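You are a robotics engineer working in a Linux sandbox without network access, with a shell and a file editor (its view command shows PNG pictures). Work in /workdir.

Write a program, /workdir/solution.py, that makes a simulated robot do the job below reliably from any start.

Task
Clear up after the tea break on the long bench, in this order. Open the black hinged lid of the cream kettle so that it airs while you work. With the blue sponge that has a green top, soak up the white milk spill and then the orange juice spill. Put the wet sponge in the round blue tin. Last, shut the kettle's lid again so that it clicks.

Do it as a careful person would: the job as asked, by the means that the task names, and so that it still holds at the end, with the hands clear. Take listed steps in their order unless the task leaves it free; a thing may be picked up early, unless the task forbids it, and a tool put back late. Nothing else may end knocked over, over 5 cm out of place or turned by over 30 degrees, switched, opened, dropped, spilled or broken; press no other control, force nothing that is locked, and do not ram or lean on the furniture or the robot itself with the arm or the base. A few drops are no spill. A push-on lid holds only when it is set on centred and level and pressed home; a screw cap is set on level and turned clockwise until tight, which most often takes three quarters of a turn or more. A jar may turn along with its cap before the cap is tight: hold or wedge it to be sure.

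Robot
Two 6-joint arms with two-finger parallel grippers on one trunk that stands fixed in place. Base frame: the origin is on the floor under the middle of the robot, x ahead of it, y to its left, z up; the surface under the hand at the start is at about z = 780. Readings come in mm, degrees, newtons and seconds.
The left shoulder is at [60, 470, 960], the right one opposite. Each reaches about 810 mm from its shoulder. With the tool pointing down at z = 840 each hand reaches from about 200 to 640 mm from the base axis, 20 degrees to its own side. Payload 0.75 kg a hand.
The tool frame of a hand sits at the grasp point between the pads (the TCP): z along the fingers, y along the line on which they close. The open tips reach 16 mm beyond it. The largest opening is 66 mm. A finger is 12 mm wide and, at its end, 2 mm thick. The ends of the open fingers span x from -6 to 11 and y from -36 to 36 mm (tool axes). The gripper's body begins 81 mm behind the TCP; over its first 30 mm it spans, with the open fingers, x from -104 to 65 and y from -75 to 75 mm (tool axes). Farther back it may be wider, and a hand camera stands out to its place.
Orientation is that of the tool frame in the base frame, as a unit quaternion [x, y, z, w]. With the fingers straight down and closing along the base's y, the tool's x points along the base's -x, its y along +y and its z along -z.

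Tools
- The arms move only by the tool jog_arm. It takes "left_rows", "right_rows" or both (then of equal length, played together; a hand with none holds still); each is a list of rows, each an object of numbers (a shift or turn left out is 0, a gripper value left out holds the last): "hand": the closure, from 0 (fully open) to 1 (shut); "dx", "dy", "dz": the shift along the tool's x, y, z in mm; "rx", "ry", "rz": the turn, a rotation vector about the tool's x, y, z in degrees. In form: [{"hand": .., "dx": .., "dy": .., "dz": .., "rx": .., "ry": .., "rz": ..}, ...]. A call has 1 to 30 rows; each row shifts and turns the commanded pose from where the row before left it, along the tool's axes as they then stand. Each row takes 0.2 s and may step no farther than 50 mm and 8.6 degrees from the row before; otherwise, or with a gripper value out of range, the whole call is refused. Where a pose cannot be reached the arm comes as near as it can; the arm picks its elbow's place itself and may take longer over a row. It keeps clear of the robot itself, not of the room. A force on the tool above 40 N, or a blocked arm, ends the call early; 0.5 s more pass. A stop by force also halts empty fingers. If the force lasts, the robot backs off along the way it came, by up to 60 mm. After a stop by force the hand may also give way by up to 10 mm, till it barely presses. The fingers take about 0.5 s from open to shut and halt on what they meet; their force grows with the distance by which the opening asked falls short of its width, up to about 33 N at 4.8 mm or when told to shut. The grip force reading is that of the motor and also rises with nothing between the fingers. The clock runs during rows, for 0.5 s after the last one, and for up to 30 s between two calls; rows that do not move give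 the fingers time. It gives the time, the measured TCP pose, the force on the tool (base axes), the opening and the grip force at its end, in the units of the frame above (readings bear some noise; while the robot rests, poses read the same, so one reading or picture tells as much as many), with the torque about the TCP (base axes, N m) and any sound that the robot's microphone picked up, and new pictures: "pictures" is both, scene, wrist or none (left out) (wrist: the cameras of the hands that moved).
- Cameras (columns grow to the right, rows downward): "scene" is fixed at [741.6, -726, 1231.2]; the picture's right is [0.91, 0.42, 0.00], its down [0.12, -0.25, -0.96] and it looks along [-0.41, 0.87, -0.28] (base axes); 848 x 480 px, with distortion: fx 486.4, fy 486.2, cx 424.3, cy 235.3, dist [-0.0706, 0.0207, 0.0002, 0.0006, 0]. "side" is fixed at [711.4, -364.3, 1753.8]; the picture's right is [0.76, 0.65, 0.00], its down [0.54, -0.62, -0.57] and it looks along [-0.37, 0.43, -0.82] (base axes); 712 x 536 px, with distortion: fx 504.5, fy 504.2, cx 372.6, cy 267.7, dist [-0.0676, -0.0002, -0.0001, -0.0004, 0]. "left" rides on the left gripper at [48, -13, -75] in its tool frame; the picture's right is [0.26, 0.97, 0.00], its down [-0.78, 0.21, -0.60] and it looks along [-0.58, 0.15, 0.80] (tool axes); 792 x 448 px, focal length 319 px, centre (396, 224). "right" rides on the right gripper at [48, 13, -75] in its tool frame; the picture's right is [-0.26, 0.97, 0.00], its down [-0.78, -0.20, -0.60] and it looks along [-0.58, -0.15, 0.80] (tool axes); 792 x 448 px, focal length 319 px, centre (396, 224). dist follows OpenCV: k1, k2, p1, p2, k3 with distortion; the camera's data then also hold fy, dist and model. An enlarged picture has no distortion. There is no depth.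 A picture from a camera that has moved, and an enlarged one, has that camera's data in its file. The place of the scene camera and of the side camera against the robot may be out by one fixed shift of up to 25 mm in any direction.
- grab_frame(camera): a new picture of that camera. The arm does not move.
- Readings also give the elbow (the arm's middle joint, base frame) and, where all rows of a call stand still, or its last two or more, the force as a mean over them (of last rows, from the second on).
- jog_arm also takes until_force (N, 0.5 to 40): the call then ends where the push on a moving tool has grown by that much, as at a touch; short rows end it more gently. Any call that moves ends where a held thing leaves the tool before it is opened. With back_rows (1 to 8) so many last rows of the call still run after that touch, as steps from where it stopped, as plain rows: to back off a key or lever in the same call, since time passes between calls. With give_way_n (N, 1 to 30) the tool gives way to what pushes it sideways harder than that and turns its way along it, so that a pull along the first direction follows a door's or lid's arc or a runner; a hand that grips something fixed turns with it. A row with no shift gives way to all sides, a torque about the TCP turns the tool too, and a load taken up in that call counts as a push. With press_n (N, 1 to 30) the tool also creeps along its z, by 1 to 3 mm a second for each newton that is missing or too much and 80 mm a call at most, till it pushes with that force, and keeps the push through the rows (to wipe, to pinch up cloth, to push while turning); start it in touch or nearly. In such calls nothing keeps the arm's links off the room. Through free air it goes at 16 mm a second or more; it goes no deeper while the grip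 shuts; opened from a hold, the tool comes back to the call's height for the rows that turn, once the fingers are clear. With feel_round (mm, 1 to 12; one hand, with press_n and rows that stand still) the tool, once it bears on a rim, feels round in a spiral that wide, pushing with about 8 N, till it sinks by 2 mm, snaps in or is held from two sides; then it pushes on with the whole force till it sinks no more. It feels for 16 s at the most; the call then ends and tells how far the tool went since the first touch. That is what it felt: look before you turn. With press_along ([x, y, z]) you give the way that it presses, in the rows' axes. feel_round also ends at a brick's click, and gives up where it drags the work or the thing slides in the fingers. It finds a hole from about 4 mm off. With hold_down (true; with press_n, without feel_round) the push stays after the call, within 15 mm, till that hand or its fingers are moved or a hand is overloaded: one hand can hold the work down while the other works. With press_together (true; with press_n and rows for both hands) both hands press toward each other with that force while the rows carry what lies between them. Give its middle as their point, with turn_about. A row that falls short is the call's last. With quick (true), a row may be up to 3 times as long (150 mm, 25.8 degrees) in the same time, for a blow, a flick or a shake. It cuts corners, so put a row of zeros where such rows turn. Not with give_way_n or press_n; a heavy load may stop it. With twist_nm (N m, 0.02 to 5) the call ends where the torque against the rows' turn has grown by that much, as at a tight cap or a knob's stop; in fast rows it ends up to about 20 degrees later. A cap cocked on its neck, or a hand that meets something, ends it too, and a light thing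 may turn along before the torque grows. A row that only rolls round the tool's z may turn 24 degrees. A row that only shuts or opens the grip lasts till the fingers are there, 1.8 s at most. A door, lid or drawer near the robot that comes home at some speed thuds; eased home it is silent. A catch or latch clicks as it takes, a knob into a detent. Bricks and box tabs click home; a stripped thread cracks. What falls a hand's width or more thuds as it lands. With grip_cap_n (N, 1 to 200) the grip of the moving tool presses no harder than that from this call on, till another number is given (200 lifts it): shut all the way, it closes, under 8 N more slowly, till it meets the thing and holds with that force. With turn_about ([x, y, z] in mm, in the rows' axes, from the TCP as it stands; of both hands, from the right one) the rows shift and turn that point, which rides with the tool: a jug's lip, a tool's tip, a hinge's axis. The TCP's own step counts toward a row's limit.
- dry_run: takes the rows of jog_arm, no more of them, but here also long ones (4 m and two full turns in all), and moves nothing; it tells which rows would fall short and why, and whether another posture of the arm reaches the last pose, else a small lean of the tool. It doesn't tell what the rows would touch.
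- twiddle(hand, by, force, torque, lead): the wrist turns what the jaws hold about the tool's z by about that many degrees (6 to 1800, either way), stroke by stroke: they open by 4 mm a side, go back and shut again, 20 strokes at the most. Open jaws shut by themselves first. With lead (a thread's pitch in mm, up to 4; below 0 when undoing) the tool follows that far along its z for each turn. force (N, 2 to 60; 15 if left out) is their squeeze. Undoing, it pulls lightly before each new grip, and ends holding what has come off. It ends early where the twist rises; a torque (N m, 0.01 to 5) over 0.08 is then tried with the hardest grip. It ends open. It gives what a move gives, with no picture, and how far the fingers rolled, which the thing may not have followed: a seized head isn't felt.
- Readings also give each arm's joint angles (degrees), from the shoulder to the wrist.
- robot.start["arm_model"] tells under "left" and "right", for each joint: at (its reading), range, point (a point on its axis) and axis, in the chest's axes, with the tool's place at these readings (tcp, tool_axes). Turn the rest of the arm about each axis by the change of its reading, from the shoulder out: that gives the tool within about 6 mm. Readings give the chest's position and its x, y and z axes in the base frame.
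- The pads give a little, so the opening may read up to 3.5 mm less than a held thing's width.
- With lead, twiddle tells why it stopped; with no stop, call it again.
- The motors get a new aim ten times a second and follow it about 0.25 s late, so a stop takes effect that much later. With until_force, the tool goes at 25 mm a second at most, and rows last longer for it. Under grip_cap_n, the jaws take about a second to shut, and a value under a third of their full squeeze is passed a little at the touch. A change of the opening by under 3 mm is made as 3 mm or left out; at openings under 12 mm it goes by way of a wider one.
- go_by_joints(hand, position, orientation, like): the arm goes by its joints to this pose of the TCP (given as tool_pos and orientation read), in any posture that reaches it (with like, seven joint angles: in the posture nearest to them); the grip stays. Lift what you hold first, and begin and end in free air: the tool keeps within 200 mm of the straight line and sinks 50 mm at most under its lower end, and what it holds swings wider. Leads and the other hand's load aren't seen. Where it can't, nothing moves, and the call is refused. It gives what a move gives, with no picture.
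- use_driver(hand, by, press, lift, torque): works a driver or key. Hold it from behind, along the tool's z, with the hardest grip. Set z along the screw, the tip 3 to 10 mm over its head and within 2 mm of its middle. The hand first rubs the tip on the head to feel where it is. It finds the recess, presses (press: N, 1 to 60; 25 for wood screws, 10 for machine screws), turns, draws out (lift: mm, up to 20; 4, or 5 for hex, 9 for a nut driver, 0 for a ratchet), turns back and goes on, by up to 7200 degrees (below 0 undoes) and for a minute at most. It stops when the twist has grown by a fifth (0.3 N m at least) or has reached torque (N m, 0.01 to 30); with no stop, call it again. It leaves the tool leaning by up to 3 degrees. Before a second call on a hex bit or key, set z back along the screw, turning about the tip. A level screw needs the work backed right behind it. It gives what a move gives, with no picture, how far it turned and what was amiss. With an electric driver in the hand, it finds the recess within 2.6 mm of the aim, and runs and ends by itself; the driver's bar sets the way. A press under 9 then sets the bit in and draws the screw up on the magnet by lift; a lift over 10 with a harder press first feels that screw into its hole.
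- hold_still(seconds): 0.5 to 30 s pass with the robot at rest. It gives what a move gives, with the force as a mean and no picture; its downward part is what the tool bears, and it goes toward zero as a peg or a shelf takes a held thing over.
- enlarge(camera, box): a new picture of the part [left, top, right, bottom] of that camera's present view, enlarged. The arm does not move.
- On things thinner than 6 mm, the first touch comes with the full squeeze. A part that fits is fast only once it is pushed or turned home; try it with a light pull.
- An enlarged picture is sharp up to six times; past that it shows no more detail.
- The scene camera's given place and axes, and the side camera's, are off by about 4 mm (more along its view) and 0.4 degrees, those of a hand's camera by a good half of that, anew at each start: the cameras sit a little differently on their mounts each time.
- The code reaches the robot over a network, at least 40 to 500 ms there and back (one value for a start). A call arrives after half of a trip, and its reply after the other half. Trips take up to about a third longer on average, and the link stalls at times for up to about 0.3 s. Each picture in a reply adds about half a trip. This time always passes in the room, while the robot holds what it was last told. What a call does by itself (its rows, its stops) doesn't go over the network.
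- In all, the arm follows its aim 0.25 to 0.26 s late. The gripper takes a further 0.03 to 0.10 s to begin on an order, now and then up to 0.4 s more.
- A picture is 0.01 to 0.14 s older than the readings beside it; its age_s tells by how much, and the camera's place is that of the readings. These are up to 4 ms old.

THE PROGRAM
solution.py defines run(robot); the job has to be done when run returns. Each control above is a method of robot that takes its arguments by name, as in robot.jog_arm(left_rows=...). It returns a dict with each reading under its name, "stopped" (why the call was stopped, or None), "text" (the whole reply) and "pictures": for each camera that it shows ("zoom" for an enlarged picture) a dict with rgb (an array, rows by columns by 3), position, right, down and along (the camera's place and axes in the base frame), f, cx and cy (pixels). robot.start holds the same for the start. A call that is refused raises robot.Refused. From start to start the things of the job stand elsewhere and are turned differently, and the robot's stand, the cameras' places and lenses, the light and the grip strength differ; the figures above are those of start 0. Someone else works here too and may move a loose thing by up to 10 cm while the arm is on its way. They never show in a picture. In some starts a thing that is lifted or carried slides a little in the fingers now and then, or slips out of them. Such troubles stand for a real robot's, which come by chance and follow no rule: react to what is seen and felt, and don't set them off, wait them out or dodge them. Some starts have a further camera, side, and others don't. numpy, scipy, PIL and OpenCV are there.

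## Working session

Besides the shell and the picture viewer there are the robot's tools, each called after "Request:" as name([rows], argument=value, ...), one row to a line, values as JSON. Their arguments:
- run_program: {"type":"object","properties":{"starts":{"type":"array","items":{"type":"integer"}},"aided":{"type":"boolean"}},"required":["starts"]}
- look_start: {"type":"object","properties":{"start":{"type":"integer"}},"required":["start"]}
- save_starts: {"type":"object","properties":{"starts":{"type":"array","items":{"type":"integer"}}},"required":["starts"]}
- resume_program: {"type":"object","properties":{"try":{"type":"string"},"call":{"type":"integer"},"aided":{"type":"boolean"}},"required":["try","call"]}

Start 0 reads:
clock: 0.0
left_tool_pos: [300.7, 469.3, 1182.8]
left_orientation: [-0.001, 1.0, 0.0, -0.004]
left_force: [0.1, -0.1, 0.0]
left_wrist_torque: [0.04, -0.01, 0.02]
left_finger_gap: 66.0
left_gripper_force: 0.0
left_joint angles: [0.1, -17.6, 0.0, 84.3, 0.0, 113.7, 0.2]
left_elbow: [26.2, 470.1, 1264.2]
right_tool_pos: [302.1, -185.6, 1185.6]
right_orientation: [0.001, 1.0, -0.004, -0.004]
right_force: [-0.1, -0.1, -0.7]
right_wrist_torque: [-0.05, 0.03, -0.02]
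right_finger_gap: 66.0
right_gripper_force: 0.0
right_joint angles: [49.6, 10.0, 0.0, 52.1, 0.0, 118.6, 49.6]
right_elbow: [132.0, -386.1, 1245.0]
chest position: [0.1, -0.1, 960.0]
chest axes: [[1.0, -0.0004, 0.0], [0.0004, 1.0, 0.0], [0.0, 0.0, 1.0]]
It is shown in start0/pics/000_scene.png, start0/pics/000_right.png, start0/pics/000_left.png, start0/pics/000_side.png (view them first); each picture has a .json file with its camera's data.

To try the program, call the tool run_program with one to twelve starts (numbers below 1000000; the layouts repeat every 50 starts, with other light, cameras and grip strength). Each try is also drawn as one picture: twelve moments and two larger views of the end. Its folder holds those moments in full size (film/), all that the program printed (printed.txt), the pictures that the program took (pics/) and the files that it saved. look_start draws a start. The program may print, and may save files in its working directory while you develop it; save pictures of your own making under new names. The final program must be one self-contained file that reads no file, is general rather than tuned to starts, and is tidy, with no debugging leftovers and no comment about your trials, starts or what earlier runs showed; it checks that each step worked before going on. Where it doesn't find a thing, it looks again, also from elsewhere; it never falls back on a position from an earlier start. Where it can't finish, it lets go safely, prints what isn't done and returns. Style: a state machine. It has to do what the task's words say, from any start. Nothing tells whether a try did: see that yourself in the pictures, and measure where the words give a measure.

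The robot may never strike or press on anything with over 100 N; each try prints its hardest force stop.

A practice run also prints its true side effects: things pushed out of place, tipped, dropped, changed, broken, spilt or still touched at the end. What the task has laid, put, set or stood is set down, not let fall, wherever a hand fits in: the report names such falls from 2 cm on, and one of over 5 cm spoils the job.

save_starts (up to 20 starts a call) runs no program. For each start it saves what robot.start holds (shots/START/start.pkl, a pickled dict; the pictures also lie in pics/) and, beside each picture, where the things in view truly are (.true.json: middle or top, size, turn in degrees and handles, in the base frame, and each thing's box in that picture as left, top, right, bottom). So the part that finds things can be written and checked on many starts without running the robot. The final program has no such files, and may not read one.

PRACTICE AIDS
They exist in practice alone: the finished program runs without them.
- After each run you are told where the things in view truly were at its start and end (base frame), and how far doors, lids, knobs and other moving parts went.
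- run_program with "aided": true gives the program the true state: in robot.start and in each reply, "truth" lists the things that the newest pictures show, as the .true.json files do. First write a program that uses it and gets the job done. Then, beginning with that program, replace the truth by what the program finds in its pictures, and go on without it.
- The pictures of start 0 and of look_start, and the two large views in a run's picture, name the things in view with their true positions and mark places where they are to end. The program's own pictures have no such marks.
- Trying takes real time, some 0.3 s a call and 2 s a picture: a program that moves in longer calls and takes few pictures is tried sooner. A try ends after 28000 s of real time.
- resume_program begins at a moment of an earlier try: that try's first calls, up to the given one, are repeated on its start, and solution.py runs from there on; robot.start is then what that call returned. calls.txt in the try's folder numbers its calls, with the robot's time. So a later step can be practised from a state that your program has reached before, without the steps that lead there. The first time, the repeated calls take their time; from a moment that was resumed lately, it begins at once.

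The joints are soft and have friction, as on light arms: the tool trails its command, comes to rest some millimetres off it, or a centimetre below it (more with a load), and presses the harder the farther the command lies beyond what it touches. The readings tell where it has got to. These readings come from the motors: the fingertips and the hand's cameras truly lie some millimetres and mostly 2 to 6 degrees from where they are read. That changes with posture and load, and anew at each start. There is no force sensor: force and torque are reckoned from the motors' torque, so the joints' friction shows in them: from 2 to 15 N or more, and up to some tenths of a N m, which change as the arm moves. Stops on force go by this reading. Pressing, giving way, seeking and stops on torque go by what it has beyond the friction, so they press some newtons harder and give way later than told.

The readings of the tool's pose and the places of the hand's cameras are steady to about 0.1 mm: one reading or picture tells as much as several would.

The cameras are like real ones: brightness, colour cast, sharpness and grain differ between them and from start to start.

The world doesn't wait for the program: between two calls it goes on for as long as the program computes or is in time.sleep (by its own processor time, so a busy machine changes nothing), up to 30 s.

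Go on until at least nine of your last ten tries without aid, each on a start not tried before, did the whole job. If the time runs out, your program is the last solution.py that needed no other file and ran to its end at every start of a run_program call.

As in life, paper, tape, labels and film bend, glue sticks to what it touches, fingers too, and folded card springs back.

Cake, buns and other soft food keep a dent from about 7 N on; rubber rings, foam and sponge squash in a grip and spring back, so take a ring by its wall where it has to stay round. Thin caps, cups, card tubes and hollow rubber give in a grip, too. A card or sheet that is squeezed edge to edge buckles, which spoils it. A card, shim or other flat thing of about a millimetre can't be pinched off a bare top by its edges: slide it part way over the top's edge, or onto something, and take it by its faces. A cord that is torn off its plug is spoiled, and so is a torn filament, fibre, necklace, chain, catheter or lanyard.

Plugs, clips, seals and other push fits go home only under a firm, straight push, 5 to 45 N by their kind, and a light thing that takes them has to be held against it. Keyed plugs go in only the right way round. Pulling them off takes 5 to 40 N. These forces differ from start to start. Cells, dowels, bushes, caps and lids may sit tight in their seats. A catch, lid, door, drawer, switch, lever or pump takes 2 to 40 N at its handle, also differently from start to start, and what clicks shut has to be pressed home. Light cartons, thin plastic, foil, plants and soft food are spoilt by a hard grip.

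```bash
cd /workdir; ls -laR . | head -50; cat start0/pics/*.json; nproc; free -g; python3 -c "import numpy, scipy, cv2, PIL, sys; print(sys.version, numpy.__version__, scipy.__version__, cv2.__version__, PIL.__version__)"
```

```text
.:
total 16
drwxr-xr-x  4 agent agent 4096 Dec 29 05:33 .
drwxr-xr-x 22 root  root  4096 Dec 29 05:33 ..
drwxr-xr-x  2 agent agent 4096 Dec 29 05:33 pics
drwxr-xr-x  3 agent agent 4096 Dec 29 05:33 start0

./pics:
total 8
drwxr-xr-x 2 agent agent 4096 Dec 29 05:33 .
drwxr-xr-x 4 agent agent 4096 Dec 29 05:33 ..

./start0:
total 12
drwxr-xr-x 3 agent agent 4096 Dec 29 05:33 .
drwxr-xr-x 4 agent agent 4096 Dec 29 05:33 ..
drwxr-xr-x 2 agent agent 4096 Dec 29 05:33 pics

./start0/pics:
total 2052
drwxr-xr-x 2 agent agent   4096 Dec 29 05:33 .
drwxr-xr-x 3 agent agent   4096 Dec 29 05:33 ..
-rw-r--r-- 1 agent agent    195 Jan  1  1970 000_left.json
-rw-r--r-- 1 agent agent 421170 Jan  1  1970 000_left.png
-rw-r--r-- 1 agent agent    197 Jan  1  1970 000_right.json
-rw-r--r-- 1 agent agent 517625 Jan  1  1970 000_right.png
-rw-r--r-- 1 agent agent    273 Jan  1  1970 000_scene.json
-rw-r--r-- 1 agent agent 600305 Jan  1  1970 000_scene.png
-rw-r--r-- 1 agent agent    274 Jan  1  1970 000_side.json
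-rw-r--r-- 1 agent agent 530769 Jan  1  1970 000_side.png
{"position": [252.6, 457.1, 1258.7], "right": [-0.2583, 0.9661, 0.0022], "down": [0.7789, 0.2069, 0.592], "along": [0.5714, 0.1546, -0.8059], "f": 319.4, "cx": 396.0, "cy": 224.0, "age_s": 0.016}{"position": [254.1, -172.2, 1260.9], "right": [0.2564, 0.9665, -0.01], "down": [0.7796, -0.2007, 0.5933], "along": [0.5714, -0.1599, -0.8049], "f": 319.4, "cx": 396.0, "cy": 224.0, "age_s": 0.043}{"position": [741.6, -726.0, 1231.2], "right": [0.906, 0.4232, 0.0], "down": [0.1164, -0.2492, -0.9614], "along": [-0.4069, 0.8711, -0.2751], "f": 486.4, "cx": 424.3, "cy": 235.3, "fy": 486.2, "dist": [-0.0706, 0.0207, 0.0002, 0.0006, 0], "model": "radial", "age_s": 0.041}{"position": [711.4, -364.3, 1753.8], "right": [0.7571, 0.6533, 0.0], "down": [0.5384, -0.624, -0.5663], "along": [-0.37, 0.4288, -0.8242], "f": 504.5, "cx": 372.6, "cy": 267.7, "fy": 504.2, "dist": [-0.0676, -0.0002, -0.0001, -0.0004, 0], "model": "radial", "age_s": 0.038}2
               total        used        free      shared  buff/cache   available
Mem:               3           0           3           0           0           3
Swap:              0           0           0
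3.13.15 (main, Aug  5 2026, 12:25:43) [GCC 15.3.0] 2.3.5 1.16.1 4.12.0 12.3.0
```

View /workdir/start0/pics/000_scene.png

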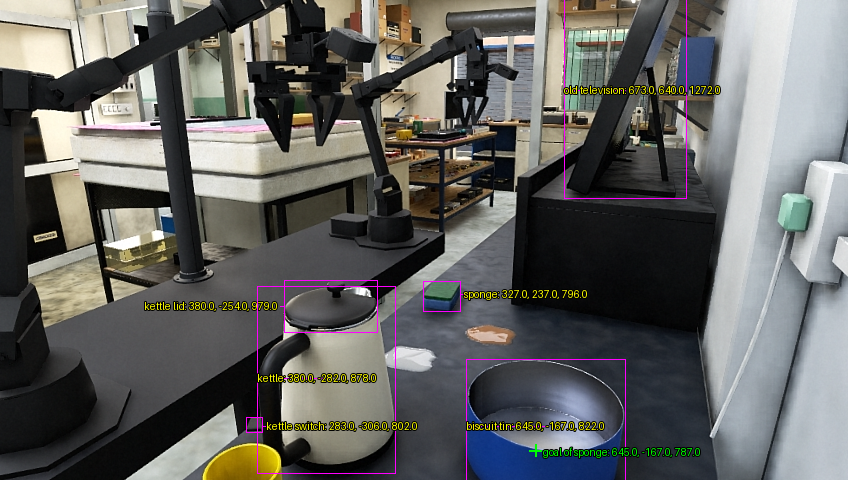

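View /workdir/start0/pics/000_side.png

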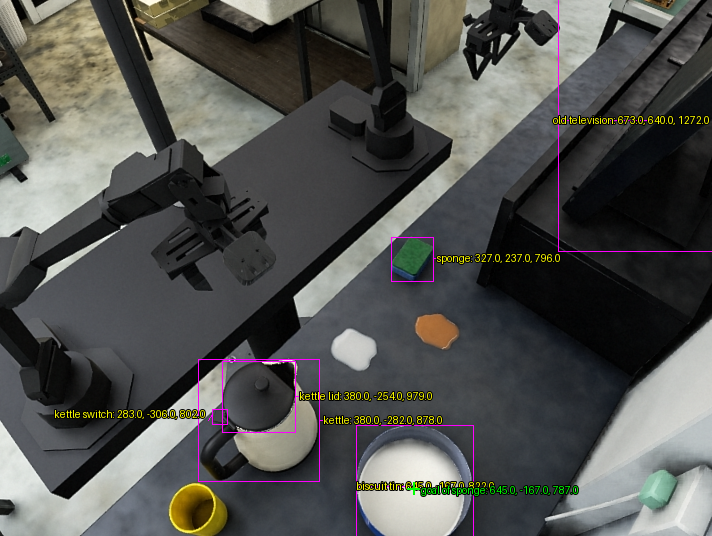

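View /workdir/start0/pics/000_left.png

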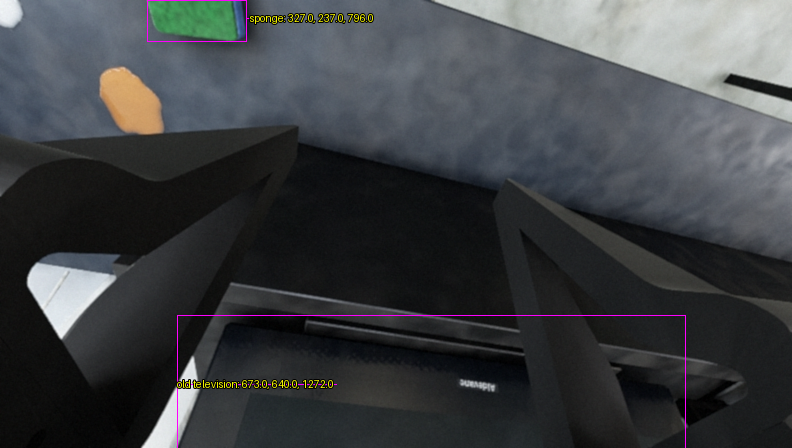

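View /workdir/start0/pics/000_right.png

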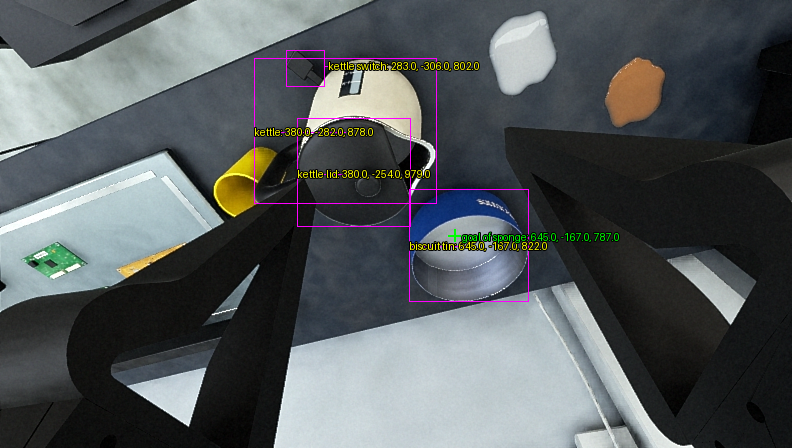

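Request:
save_starts(starts=[0,1,2,3,4,5,6,7,8,9,10,11,12,13,14,15,16,17,18,19])

```text
shots/0: start.pkl, pics/000_scene.true.json, pics/000_right.true.json, pics/000_left.true.json, pics/000_side.true.json
shots/1: start.pkl, pics/000_scene.true.json, pics/000_right.true.json, pics/000_left.true.json, pics/000_side.true.json
shots/2: start.pkl, pics/000_scene.true.json, pics/000_right.true.json, pics/000_left.true.json, pics/000_side.true.json
shots/3: start.pkl, pics/000_scene.true.json, pics/000_right.true.json, pics/000_left.true.json, pics/000_side.true.json
shots/4: start.pkl, pics/000_scene.true.json, pics/000_right.true.json, pics/000_left.true.json, pics/000_side.true.json
shots/5: start.pkl, pics/000_scene.true.json, pics/000_right.true.json, pics/000_left.true.json, pics/000_side.true.json
shots/6: start.pkl, pics/000_scene.true.json, pics/000_right.true.json, pics/000_left.true.json, pics/000_side.true.json
shots/7: start.pkl, pics/000_scene.true.json, pics/000_right.true.json, pics/000_left.true.json, pics/000_side.true.json
shots/8: start.pkl, pics/000_scene.true.json, pics/000_right.true.json, pics/000_left.true.json, pics/000_side.true.json
shots/9: start.pkl, pics/000_scene.true.json, pics/000_right.true.json, pics/000_left.true.json, pics/000_side.true.json
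shots/10: start.pkl, pics/000_scene.true.json, pics/000_right.true.json, pics/000_left.true.json, pics/000_side.true.json
shots/11: start.pkl, pics/000_scene.true.json, pics/000_right.true.json, pics/000_left.true.json, pics/000_side.true.json
shots/12: start.pkl, pics/000_scene.true.json, pics/000_right.true.json, pics/000_left.true.json, pics/000_side.true.json
shots/13: start.pkl, pics/000_scene.true.json, pics/000_right.true.json, pics/000_left.true.json, pics/000_side.true.json
shots/14: start.pkl, pics/000_scene.true.json, pics/000_right.true.json, pics/000_left.true.json, pics/000_side.true.json
shots/15: start.pkl, pics/000_scene.true.json, pics/000_right.true.json, pics/000_left.true.json, pics/000_side.true.json
shots/16: start.pkl, pics/000_scene.true.json, pics/000_right.true.json, pics/000_left.true.json, pics/000_side.true.json
shots/17: start.pkl, pics/000_scene.true.json, pics/000_right.true.json, pics/000_left.true.json, pics/000_side.true.json
shots/18: start.pkl, pics/000_scene.true.json, pics/000_right.true.json, pics/000_left.true.json, pics/000_side.true.json
shots/19: start.pkl, pics/000_scene.true.json, pics/000_right.true.json, pics/000_left.true.json, pics/000_side.true.json
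```

```bash
cd /workdir; ls -R shots/0; for f in shots/0/pics/*.true.json; do echo $f; cat $f; echo; done; python3 -c "
import pickle
d=pickle.load(open('shots/0/start.pkl','rb'))
for k,v in d.items():
    if k!='pictures': print(k, ':', v)
for k,v in d['pictures'].items(): print(k, {a:(b if a!='rgb' else b.shape) for a,b in v.items()})
"
```

```text
shots/0:
pics
start.pkl

shots/0/pics:
000_left.json
000_left.png
000_left.true.json
000_right.json
000_right.png
000_right.true.json
000_scene.json
000_scene.png
000_scene.true.json
000_side.json
000_side.png
000_side.true.json
shots/0/pics/000_left.true.json
{"time_s": 0.0, "things": [{"name": "kettle lid", "centre": [380.0, -254.0, 979.0], "handles": [[380.0, -237.0, 1002.0]], "moves": "turns", "axis": [1.0, 0.0, 0.0], "pivot": [380.0, -312.0, 979.0], "now": -0.0, "shut_open": [0.0, 82.0]}, {"name": "sponge", "centre": [327.0, 237.0, 796.0], "corners": [[305.0, 188.0, 783.0], [364.0, 197.0, 783.0], [350.0, 286.0, 809.0], [291.0, 276.0, 783.0]], "top_z": 812.0, "box": [147, 0, 246, 41]}, {"name": "biscuit tin", "centre": [645.0, -167.0, 822.0], "size": [196.0, 196.0, 85.0], "yaw": -141.0, "tilt": 0, "foot_top_z": [780.0, 865.0]}, {"name": "kettle", "centre": [380.0, -282.0, 878.0], "size": [219.0, 156.0, 196.0], "yaw": -90.0, "tilt": 0, "foot_top_z": [780.0, 976.0], "handles": [[380.0, -375.0, 893.0]]}, {"name": "kettle switch", "centre": [283.0, -306.0, 802.0], "handles": [[279.0, -308.0, 806.0]], "moves": "turns", "axis": [0.5, -0.87, 0.0], "pivot": [317.0, -286.0, 802.0], "now": -0.0, "shut_open": [0.0, 14.0]}, {"name": "old television", "centre": [673.0, 640.0, 1272.0], "size": [560.0, 235.0, 485.0], "yaw": -90.0, "tilt": 0, "foot_top_z": [1030.0, 1515.0], "box": [177, 315, 685, 448]}]}
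shots/0/pics/000_right.true.json
{"time_s": 0.0, "things": [{"name": "kettle lid", "centre": [380.0, -254.0, 979.0], "handles": [[380.0, -237.0, 1002.0]], "moves": "turns", "axis": [1.0, 0.0, 0.0], "pivot": [380.0, -312.0, 979.0], "now": -0.0, "shut_open": [0.0, 82.0], "box": [297, 118, 410, 226]}, {"name": "sponge", "centre": [327.0, 237.0, 796.0], "corners": [[305.0, 188.0, 783.0], [364.0, 197.0, 783.0], [350.0, 286.0, 809.0], [291.0, 276.0, 783.0]], "top_z": 812.0}, {"name": "biscuit tin", "centre": [645.0, -167.0, 822.0], "size": [196.0, 196.0, 85.0], "yaw": -141.0, "tilt": 0, "foot_top_z": [780.0, 865.0], "box": [409, 189, 528, 301]}, {"name": "kettle", "centre": [380.0, -282.0, 878.0], "size": [219.0, 156.0, 196.0], "yaw": -90.0, "tilt": 0, "foot_top_z": [780.0, 976.0], "handles": [[380.0, -375.0, 893.0]], "box": [254, 58, 436, 203]}, {"name": "kettle switch", "centre": [283.0, -306.0, 802.0], "handles": [[279.0, -308.0, 806.0]], "moves": "turns", "axis": [0.5, -0.87, 0.0], "pivot": [317.0, -286.0, 802.0], "now": -0.0, "shut_open": [0.0, 14.0], "box": [286, 50, 324, 86]}, {"name": "old television", "centre": [673.0, 640.0, 1272.0], "size": [560.0, 235.0, 485.0], "yaw": -90.0, "tilt": 0, "foot_top_z": [1030.0, 1515.0]}]}
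shots/0/pics/000_scene.true.json
{"time_s": 0.0, "things": [{"name": "kettle lid", "centre": [380.0, -254.0, 979.0], "handles": [[380.0, -237.0, 1002.0]], "moves": "turns", "axis": [1.0, 0.0, 0.0], "pivot": [380.0, -312.0, 979.0], "now": -0.0, "shut_open": [0.0, 82.0], "box": [284, 280, 377, 332]}, {"name": "sponge", "centre": [327.0, 237.0, 796.0], "corners": [[305.0, 188.0, 783.0], [364.0, 197.0, 783.0], [350.0, 286.0, 809.0], [291.0, 276.0, 783.0]], "top_z": 812.0, "box": [423, 281, 460, 311]}, {"name": "biscuit tin", "centre": [645.0, -167.0, 822.0], "size": [196.0, 196.0, 85.0], "yaw": -141.0, "tilt": 0, "foot_top_z": [780.0, 865.0], "box": [466, 359, 625, 492]}, {"name": "kettle", "centre": [380.0, -282.0, 878.0], "size": [219.0, 156.0, 196.0], "yaw": -90.0, "tilt": 0, "foot_top_z": [780.0, 976.0], "handles": [[380.0, -375.0, 893.0]], "box": [257, 286, 395, 473]}, {"name": "kettle switch", "centre": [283.0, -306.0, 802.0], "handles": [[279.0, -308.0, 806.0]], "moves": "turns", "axis": [0.5, -0.87, 0.0], "pivot": [317.0, -286.0, 802.0], "now": -0.0, "shut_open": [0.0, 14.0], "box": [246, 417, 262, 432]}, {"name": "old television", "centre": [673.0, 640.0, 1272.0], "size": [560.0, 235.0, 485.0], "yaw": -90.0, "tilt": 0, "foot_top_z": [1030.0, 1515.0], "box": [564, -20, 686, 198]}]}
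shots/0/pics/000_side.true.json
{"time_s": 0.0, "things": [{"name": "kettle lid", "centre": [380.0, -254.0, 979.0], "handles": [[380.0, -237.0, 1002.0]], "moves": "turns", "axis": [1.0, 0.0, 0.0], "pivot": [380.0, -312.0, 979.0], "now": -0.0, "shut_open": [0.0, 82.0], "box": [222, 361, 295, 432]}, {"name": "sponge", "centre": [327.0, 237.0, 796.0], "corners": [[305.0, 188.0, 783.0], [364.0, 197.0, 783.0], [350.0, 286.0, 809.0], [291.0, 276.0, 783.0]], "top_z": 812.0, "box": [391, 237, 433, 281]}, {"name": "biscuit tin", "centre": [645.0, -167.0, 822.0], "size": [196.0, 196.0, 85.0], "yaw": -141.0, "tilt": 0, "foot_top_z": [780.0, 865.0], "box": [356, 425, 473, 550]}, {"name": "kettle", "centre": [380.0, -282.0, 878.0], "size": [219.0, 156.0, 196.0], "yaw": -90.0, "tilt": 0, "foot_top_z": [780.0, 976.0], "handles": [[380.0, -375.0, 893.0]], "box": [198, 359, 319, 481]}, {"name": "kettle switch", "centre": [283.0, -306.0, 802.0], "handles": [[279.0, -308.0, 806.0]], "moves": "turns", "axis": [0.5, -0.87, 0.0], "pivot": [317.0, -286.0, 802.0], "now": -0.0, "shut_open": [0.0, 14.0], "box": [212, 409, 227, 424]}, {"name": "old television", "centre": [673.0, 640.0, 1272.0], "size": [560.0, 235.0, 485.0], "yaw": -90.0, "tilt": 0, "foot_top_z": [1030.0, 1515.0], "box": [558, -6, 753, 251]}]}
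stopped : None
text : clock: 0.0
left_tool_pos: [300.7, 469.3, 1182.8]
left_orientation: [-0.001, 1.0, 0.0, -0.004]
left_force: [0.1, -0.1, 0.0]
left_wrist_torque: [0.04, -0.01, 0.02]
left_finger_gap: 66.0
left_gripper_force: 0.0
left_joint angles: [0.1, -17.6, 0.0, 84.3, 0.0, 113.7, 0.2]
left_elbow: [26.2, 470.1, 1264.2]
right_tool_pos: [302.1, -185.6, 1185.6]
right_orientation: [0.001, 1.0, -0.004, -0.004]
right_force: [-0.1, -0.1, -0.7]
right_wrist_torque: [-0.05, 0.03, -0.02]
right_finger_gap: 66.0
right_gripper_force: 0.0
right_joint angles: [49.6, 10.0, 0.0, 52.1, 0.0, 118.6, 49.6]
right_elbow: [132.0, -386.1, 1245.0]
chest position: [0.1, -0.1, 960.0]
chest axes: [[1.0, -0.0004, 0.0], [0.0004, 1.0, 0.0], [0.0, 0.0, 1.0]]
clock : 0.0
left_tool_pos : [300.7, 469.3, 1182.8]
left_orientation : [-0.001, 1.0, 0.0, -0.004]
left_force : [0.1, -0.1, 0.0]
left_wrist_torque : [0.04, -0.01, 0.02]
left_finger_gap : 66.0
left_gripper_force : 0.0
left_joint angles : [0.1, -17.6, 0.0, 84.3, 0.0, 113.7, 0.2]
left_elbow : [26.2, 470.1, 1264.2]
right_tool_pos : [302.1, -185.6, 1185.6]
right_orientation : [0.001, 1.0, -0.004, -0.004]
right_force : [-0.1, -0.1, -0.7]
right_wrist_torque : [-0.05, 0.03, -0.02]
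right_finger_gap : 66.0
right_gripper_force : 0.0
right_joint angles : [49.6, 10.0, 0.0, 52.1, 0.0, 118.6, 49.6]
right_elbow : [132.0, -386.1, 1245.0]
chest position : [0.1, -0.1, 960.0]
chest axes : [[1.0, -0.0004, 0.0], [0.0004, 1.0, 0.0], [0.0, 0.0, 1.0]]
arm_model : {'left': {'at': [0.1, -17.57, 0.0, 84.29, -0.01, 113.67, 0.17], 'range': [[-175.0, 175.0], [-104.0, 70.0], [0.0, 0.0], [2.0, 178.0], [-175.0, 175.0], [-105.0, 126.0], [-175.0, 175.0]], 'point': [[60.0, 470.0, -48.1], [60.0, 470.0, 0.0], [60.0, 470.0, 0.0], [26.2, 470.1, 304.0], [209.9, 469.7, 383.0], [301.8, 469.6, 422.5], [301.1, 469.6, 317.8]], 'axis': [[0.0, 0.0, -1.0], [0.0018, 1.0, 0.0], [0.0, 0.0, 0.0], [0.0018, 1.0, 0.0], [-0.9186, 0.0016, -0.3952], [0.0017, 1.0, 0.0002], [0.0069, -0.0002, 1.0]], 'slides': [False, False, False, False, False, False, False], 'tcp': [300.5, 469.6, 222.8], 'tool_axes': [[-1.0, -0.002, 0.0061], [-0.002, 1.0, 0.0002], [-0.0061, 0.0002, -1.0]]}, 'right': {'at': [49.59, 9.99, 0.0, 52.12, 0.0, 118.55, 49.59], 'range': [[-175.0, 175.0], [-104.0, 70.0], [0.0, 0.0], [2.0, 178.0], [-175.0, 175.0], [-105.0, 126.0], [-175.0, 175.0]], 'point': [[60.0, -470.0, -48.0], [60.0, -470.0, 0.0], [60.0, -470.0, 0.0], [131.7, -385.7, 285.1], [246.3, -251.1, 378.7], [303.6, -183.8, 425.5], [302.8, -184.7, 320.7]], 'axis': [[0.0, 0.0, 1.0], [-0.7615, 0.6482, 0.0], [0.0, 0.0, 0.0], [-0.7615, 0.6482, 0.0], [0.5729, 0.673, 0.4678], [-0.7615, 0.6482, 0.0], [-0.0075, -0.0088, -0.9999]], 'slides': [False, False, False, False, False, False, False], 'tcp': [302.2, -185.6, 225.7], 'tool_axes': [[-1.0, 0.0008, 0.0067], [0.0007, 1.0, -0.0088], [-0.0067, -0.0088, -0.9999]]}}
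scene {'position': array([ 741.6, -726. , 1231.2]), 'right': array([0.906 , 0.4232, 0.    ]), 'down': array([ 0.1164, -0.2492, -0.9614]), 'along': array([-0.4069,  0.8711, -0.2751]), 'f': 486.4, 'cx': 424.3, 'cy': 235.3, 'fy': 486.2, 'dist': array([-0.0706,  0.0207,  0.0002,  0.0006,  0.    ]), 'model': 'radial', 'age_s': 0.041, 'rgb': (480, 848, 3)}
right {'position': array([ 254.1, -172.2, 1260.9]), 'right': array([ 0.2564,  0.9665, -0.01  ]), 'down': array([ 0.7796, -0.2007,  0.5933]), 'along': array([ 0.5714, -0.1599, -0.8049]), 'f': 319.4, 'cx': 396.0, 'cy': 224.0, 'age_s': 0.043, 'rgb': (448, 792, 3)}
left {'position': array([ 252.6,  457.1, 1258.7]), 'right': array([-0.2583,  0.9661,  0.0022]), 'down': array([0.7789, 0.2069, 0.592 ]), 'along': array([ 0.5714,  0.1546, -0.8059]), 'f': 319.4, 'cx': 396.0, 'cy': 224.0, 'age_s': 0.016, 'rgb': (448, 792, 3)}
side {'position': array([ 711.4, -364.3, 1753.8]), 'right': array([0.7571, 0.6533, 0.    ]), 'down': array([ 0.5384, -0.624 , -0.5663]), 'along': array([-0.37  ,  0.4288, -0.8242]), 'f': 504.5, 'cx': 372.6, 'cy': 267.7, 'fy': 504.2, 'dist': array([-0.0676, -0.0002, -0.0001, -0.0004,  0.    ]), 'model': 'radial', 'age_s': 0.038, 'rgb': (536, 712, 3)}
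```

Request:
save_starts(starts=[20,21,22,23,24,25,26,27,28,29,30,31,32,33,34,35,36,37,38,39])

```text
shots/20: start.pkl, pics/000_scene.true.json, pics/000_right.true.json, pics/000_left.true.json, pics/000_side.true.json
shots/21: start.pkl, pics/000_scene.true.json, pics/000_right.true.json, pics/000_left.true.json, pics/000_side.true.json
shots/22: start.pkl, pics/000_scene.true.json, pics/000_right.true.json, pics/000_left.true.json, pics/000_side.true.json
shots/23: start.pkl, pics/000_scene.true.json, pics/000_right.true.json, pics/000_left.true.json, pics/000_side.true.json
shots/24: start.pkl, pics/000_scene.true.json, pics/000_right.true.json, pics/000_left.true.json, pics/000_side.true.json
shots/25: start.pkl, pics/000_scene.true.json, pics/000_right.true.json, pics/000_left.true.json, pics/000_side.true.json
shots/26: start.pkl, pics/000_scene.true.json, pics/000_right.true.json, pics/000_left.true.json, pics/000_side.true.json
shots/27: start.pkl, pics/000_scene.true.json, pics/000_right.true.json, pics/000_left.true.json, pics/000_side.true.json
shots/28: start.pkl, pics/000_scene.true.json, pics/000_right.true.json, pics/000_left.true.json, pics/000_side.true.json
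shots/29: start.pkl, pics/000_scene.true.json, pics/000_right.true.json, pics/000_left.true.json, pics/000_side.true.json
shots/30: start.pkl, pics/000_scene.true.json, pics/000_right.true.json, pics/000_left.true.json, pics/000_side.true.json
shots/31: start.pkl, pics/000_scene.true.json, pics/000_right.true.json, pics/000_left.true.json, pics/000_side.true.json
shots/32: start.pkl, pics/000_scene.true.json, pics/000_right.true.json, pics/000_left.true.json, pics/000_side.true.json
shots/33: start.pkl, pics/000_scene.true.json, pics/000_right.true.json, pics/000_left.true.json, pics/000_side.true.json
shots/34: start.pkl, pics/000_scene.true.json, pics/000_right.true.json, pics/000_left.true.json, pics/000_side.true.json
shots/35: start.pkl, pics/000_scene.true.json, pics/000_right.true.json, pics/000_left.true.json, pics/000_side.true.json
shots/36: start.pkl, pics/000_scene.true.json, pics/000_right.true.json, pics/000_left.true.json, pics/000_side.true.json
shots/37: start.pkl, pics/000_scene.true.json, pics/000_right.true.json, pics/000_left.true.json, pics/000_side.true.json
shots/38: start.pkl, pics/000_scene.true.json, pics/000_right.true.json, pics/000_left.true.json, pics/000_side.true.json
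shots/39: start.pkl, pics/000_scene.true.json, pics/000_right.true.json, pics/000_left.true.json, pics/000_side.true.json
```

```bash
cd /workdir; cat > summ.py <<'E'
import pickle, json, glob, os, numpy as np
for s in sorted(int(os.path.basename(p)) for p in glob.glob('shots/*')):
    d=pickle.load(open(f'shots/{s}/start.pkl','rb'))
    T={}
    for f in glob.glob(f'shots/{s}/pics/*.true.json'):
        for t in json.load(open(f))['things']: T[t['name']]=t
    k=T['kettle']; l=T['kettle lid']; sp=T['sponge']; ti=T['biscuit tin']
    c=np.array(sp['corners']); 
    e1=c[1]-c[0]; e2=c[3]-c[0]
    print(s, 'K',l['centre'],k['yaw'],k['size'],l['shut_open'][1],'| S',sp['centre'],round(np.degrees(np.arctan2(e2[1],e2[0]))),round(np.hypot(*e1[:2])),round(np.hypot(*e2[:2])),sp['top_z'],'| T',ti['centre'],ti['size'], [n for n in T if n not in('kettle','kettle lid','sponge','biscuit tin','kettle switch')], 'side' in d['pictures'])
E
python3 summ.py
```

```text
0 K [380.0, -254.0, 979.0] -90.0 [219.0, 156.0, 196.0] 82.0 | S [327.0, 237.0, 796.0] 99 60 89 812.0 | T [645.0, -167.0, 822.0] [196.0, 196.0, 85.0] ['old television'] True
1 K [330.0, -254.0, 979.0] -90.0 [219.0, 156.0, 196.0] 82.0 | S [310.0, 282.0, 796.0] 132 59 89 812.0 | T [577.0, -79.0, 822.0] [196.0, 196.0, 85.0] ['old television', 'yellow pot'] True
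2 K [381.0, -303.0, 979.0] -90.0 [219.0, 156.0, 196.0] 82.0 | S [293.0, 196.0, 796.0] 116 89 60 812.0 | T [615.0, -114.0, 822.0] [196.0, 196.0, 85.0] ['old television'] True
3 K [331.0, -303.0, 979.0] -90.0 [219.0, 156.0, 196.0] 82.0 | S [288.0, 104.0, 796.0] 89 60 90 812.0 | T [590.0, -89.0, 822.0] [196.0, 196.0, 85.0] ['old television', 'yellow pot'] True
4 K [380.0, -304.0, 979.0] -90.0 [219.0, 156.0, 196.0] 82.0 | S [359.0, 265.0, 796.0] 108 90 60 812.0 | T [649.0, -141.0, 822.0] [196.0, 196.0, 85.0] ['old television'] True
5 K [330.0, -154.0, 979.0] -90.0 [219.0, 156.0, 196.0] 82.0 | S [301.0, 214.0, 796.0] 91 60 89 812.0 | T [575.0, -58.0, 822.0] [196.0, 196.0, 85.0] ['yellow pot'] True
6 K [330.0, -304.0, 979.0] -90.0 [219.0, 156.0, 196.0] 82.0 | S [308.0, 161.0, 796.0] 96 59 89 812.0 | T [563.0, -264.0, 822.0] [196.0, 196.0, 85.0] ['old television', 'yellow pot'] True
7 K [331.0, -153.0, 979.0] -90.0 [219.0, 156.0, 196.0] 82.0 | S [246.0, 297.0, 796.0] 96 60 90 812.0 | T [575.0, -21.0, 822.0] [196.0, 196.0, 85.0] ['yellow pot'] True
8 K [330.0, -304.0, 979.0] -90.0 [219.0, 156.0, 196.0] 82.0 | S [320.0, 245.0, 796.0] 165 60 90 812.0 | T [573.0, -204.0, 822.0] [196.0, 196.0, 85.0] ['old television', 'yellow pot'] True
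9 K [331.0, -153.0, 979.0] -90.0 [219.0, 156.0, 196.0] 82.0 | S [322.0, 333.0, 796.0] 123 61 90 812.0 | T [583.0, -22.0, 822.0] [196.0, 196.0, 85.0] ['yellow pot'] True
10 K [331.0, -303.0, 979.0] -90.0 [219.0, 156.0, 196.0] 82.0 | S [300.0, 70.0, 796.0] 150 90 60 812.0 | T [597.0, -167.0, 822.0] [196.0, 196.0, 85.0] ['old television', 'yellow pot'] True
11 K [330.0, -304.0, 979.0] -90.0 [219.0, 156.0, 196.0] 82.0 | S [295.0, 264.0, 796.0] 109 90 60 812.0 | T [582.0, -288.0, 822.0] [196.0, 196.0, 85.0] ['old television', 'yellow pot'] True
12 K [330.0, -254.0, 979.0] -90.0 [219.0, 156.0, 196.0] 82.0 | S [315.0, 270.0, 796.0] 138 59 89 812.0 | T [543.0, -211.0, 822.0] [196.0, 196.0, 85.0] ['old television', 'yellow pot'] True
13 K [331.0, -253.0, 979.0] -90.0 [219.0, 156.0, 196.0] 82.0 | S [320.0, 240.0, 796.0] 114 89 60 812.0 | T [571.0, -159.0, 822.0] [196.0, 196.0, 85.0] ['old television', 'yellow pot'] True
14 K [381.0, -403.0, 979.0] -90.0 [219.0, 156.0, 196.0] 82.0 | S [294.0, 160.0, 796.0] 166 60 90 812.0 | T [636.0, -227.0, 822.0] [196.0, 196.0, 85.0] ['old television'] True
15 K [330.0, -254.0, 979.0] -90.0 [219.0, 156.0, 196.0] 82.0 | S [263.0, 290.0, 796.0] 119 90 60 812.0 | T [588.0, -98.0, 822.0] [196.0, 196.0, 85.0] ['old television', 'yellow pot'] True
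16 K [331.0, -153.0, 979.0] -90.0 [219.0, 156.0, 196.0] 82.0 | S [290.0, 189.0, 796.0] 91 60 90 812.0 | T [593.0, 17.0, 822.0] [196.0, 196.0, 85.0] ['yellow pot'] True
17 K [331.0, -303.0, 979.0] -90.0 [219.0, 156.0, 196.0] 82.0 | S [268.0, 233.0, 796.0] 102 59 90 812.0 | T [585.0, -298.0, 822.0] [196.0, 196.0, 85.0] ['old television', 'yellow pot'] True
18 K [330.0, -254.0, 979.0] -90.0 [219.0, 156.0, 196.0] 82.0 | S [256.0, 211.0, 796.0] 170 60 89 812.0 | T [570.0, -163.0, 822.0] [196.0, 196.0, 85.0] ['old television', 'yellow pot'] True
19 K [330.0, -254.0, 979.0] -90.0 [219.0, 156.0, 196.0] 82.0 | S [326.0, 228.0, 796.0] 101 60 90 812.0 | T [587.0, -96.0, 822.0] [196.0, 196.0, 85.0] ['old television', 'yellow pot'] True
20 K [380.0, -204.0, 979.0] -90.0 [219.0, 156.0, 196.0] 82.0 | S [305.0, 221.0, 796.0] 150 90 60 812.0 | T [636.0, -104.0, 822.0] [196.0, 196.0, 85.0] [] True
21 K [380.0, -204.0, 979.0] -90.0 [219.0, 156.0, 196.0] 82.0 | S [355.0, 256.0, 796.0] 172 60 90 812.0 | T [622.0, -26.0, 822.0] [196.0, 196.0, 85.0] [] True
22 K [380.0, -204.0, 979.0] -90.0 [219.0, 156.0, 196.0] 82.0 | S [296.0, 339.0, 796.0] 132 89 59 812.0 | T [606.0, -103.0, 822.0] [196.0, 196.0, 85.0] ['yellow pot'] True
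23 K [330.0, -154.0, 979.0] -90.0 [219.0, 156.0, 196.0] 82.0 | S [270.0, 195.0, 796.0] 129 89 60 812.0 | T [595.0, -111.0, 822.0] [196.0, 196.0, 85.0] ['yellow pot'] True
24 K [380.0, -204.0, 979.0] -90.0 [219.0, 156.0, 196.0] 82.0 | S [296.0, 162.0, 796.0] 162 89 60 812.0 | T [617.0, -155.0, 822.0] [196.0, 196.0, 85.0] [] True
25 K [330.0, -304.0, 979.0] -90.0 [219.0, 156.0, 196.0] 82.0 | S [255.0, 31.0, 796.0] 102 90 59 812.0 | T [572.0, -179.0, 822.0] [196.0, 196.0, 85.0] ['old television', 'yellow pot'] True
26 K [381.0, -203.0, 979.0] -90.0 [219.0, 156.0, 196.0] 82.0 | S [339.0, 179.0, 796.0] 132 59 89 812.0 | T [613.0, -152.0, 822.0] [196.0, 196.0, 85.0] ['yellow pot'] True
27 K [380.0, -304.0, 979.0] -90.0 [219.0, 156.0, 196.0] 82.0 | S [304.0, 251.0, 796.0] 160 60 90 812.0 | T [605.0, -241.0, 822.0] [196.0, 196.0, 85.0] ['old television', 'yellow pot'] True
28 K [430.0, -254.0, 979.0] -90.0 [219.0, 156.0, 196.0] 82.0 | S [337.0, 177.0, 796.0] 160 89 59 812.0 | T [681.0, -94.0, 822.0] [196.0, 196.0, 85.0] [] True
29 K [330.0, -154.0, 979.0] -90.0 [219.0, 156.0, 196.0] 82.0 | S [247.0, 181.0, 796.0] 167 59 89 812.0 | T [596.0, -54.0, 822.0] [196.0, 196.0, 85.0] ['yellow pot'] True
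30 K [431.0, -353.0, 979.0] -90.0 [219.0, 156.0, 196.0] 82.0 | S [342.0, 218.0, 796.0] 170 60 89 812.0 | T [682.0, -306.0, 822.0] [196.0, 196.0, 85.0] ['old television', 'yellow pot'] True
31 K [330.0, -254.0, 979.0] -90.0 [219.0, 156.0, 196.0] 82.0 | S [310.0, 88.0, 796.0] 159 60 90 812.0 | T [584.0, -235.0, 822.0] [196.0, 196.0, 85.0] ['old television', 'yellow pot'] True
32 K [380.0, -204.0, 979.0] -90.0 [219.0, 156.0, 196.0] 82.0 | S [300.0, 341.0, 796.0] 101 90 60 812.0 | T [580.0, -14.0, 822.0] [196.0, 196.0, 85.0] [] True
33 K [381.0, -303.0, 979.0] -90.0 [219.0, 156.0, 196.0] 82.0 | S [320.0, 106.0, 796.0] 97 89 59 812.0 | T [645.0, -217.0, 822.0] [196.0, 196.0, 85.0] ['old television', 'yellow pot'] True
34 K [331.0, -253.0, 979.0] -90.0 [219.0, 156.0, 196.0] 82.0 | S [353.0, 244.0, 796.0] 89 89 60 812.0 | T [546.0, -136.0, 822.0] [196.0, 196.0, 85.0] ['old television', 'yellow pot'] True
35 K [330.0, -254.0, 979.0] -90.0 [219.0, 156.0, 196.0] 82.0 | S [277.0, 323.0, 796.0] 166 90 60 812.0 | T [583.0, -135.0, 822.0] [196.0, 196.0, 85.0] ['old television', 'yellow pot'] True
36 K [330.0, -254.0, 979.0] -90.0 [219.0, 156.0, 196.0] 82.0 | S [389.0, 244.0, 796.0] 96 59 90 812.0 | T [544.0, -79.0, 822.0] [196.0, 196.0, 85.0] ['old television', 'yellow pot'] True
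37 K [330.0, -254.0, 979.0] -90.0 [219.0, 156.0, 196.0] 82.0 | S [359.0, 278.0, 796.0] 100 89 60 812.0 | T [530.0, -92.0, 822.0] [196.0, 196.0, 85.0] ['old television', 'yellow pot'] True
38 K [381.0, -303.0, 979.0] -90.0 [219.0, 156.0, 196.0] 82.0 | S [303.0, 165.0, 796.0] 146 60 90 812.0 | T [642.0, -280.0, 822.0] [196.0, 196.0, 85.0] ['old television', 'yellow pot'] True
39 K [331.0, -253.0, 979.0] -90.0 [219.0, 156.0, 196.0] 82.0 | S [322.0, 241.0, 796.0] 163 90 61 812.0 | T [584.0, -158.0, 822.0] [196.0, 196.0, 85.0] ['old television', 'yellow pot'] True
```

```bash
cd /workdir; mkdir -p v; cat > mont.py <<'E'
import sys, cv2, numpy as np
def montage(files, out, cols=3, w=640, labels=None):
    ims=[]
    for i,f in enumerate(files):
        im=cv2.imread(f) if isinstance(f,str) else f
        h=int(im.shape[0]*w/im.shape[1]); im=cv2.resize(im,(w,h),interpolation=cv2.INTER_AREA)
        lab=labels[i] if labels else (f[-28:] if isinstance(f,str) else str(i))
        cv2.putText(im,lab,(4,16),0,0.5,(0,0,0),3); cv2.putText(im,lab,(4,16),0,0.5,(0,255,255),1)
        ims.append(im)
    H=max(i.shape[0] for i in ims)
    ims=[np.pad(i,((0,H-i.shape[0]),(0,0),(0,0))) for i in ims]
    while len(ims)%cols: ims.append(np.zeros_like(ims[0]))
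    cv2.imwrite(out,np.vstack([np.hstack(ims[i:i+cols]) for i in range(0,len(ims),cols)]))
if __name__=='__main__':
    montage(sys.argv[4:],sys.argv[1],int(sys.argv[2]),int(sys.argv[3]))
E
python3 mont.py v/a.png 3 640 shots/{1,2,3,4,5,6,7,8,9,10,11,12}/pics/000_scene.png
python3 mont.py v/b.png 3 640 shots/{1,2,3,4,5,6,7,8,9,10,11,12}/pics/000_right.png
python3 mont.py v/c.png 4 480 shots/{1,2,3,4,5,6,7,8,9,10,11,12}/pics/000_side.png
```

```text
(no output)
```

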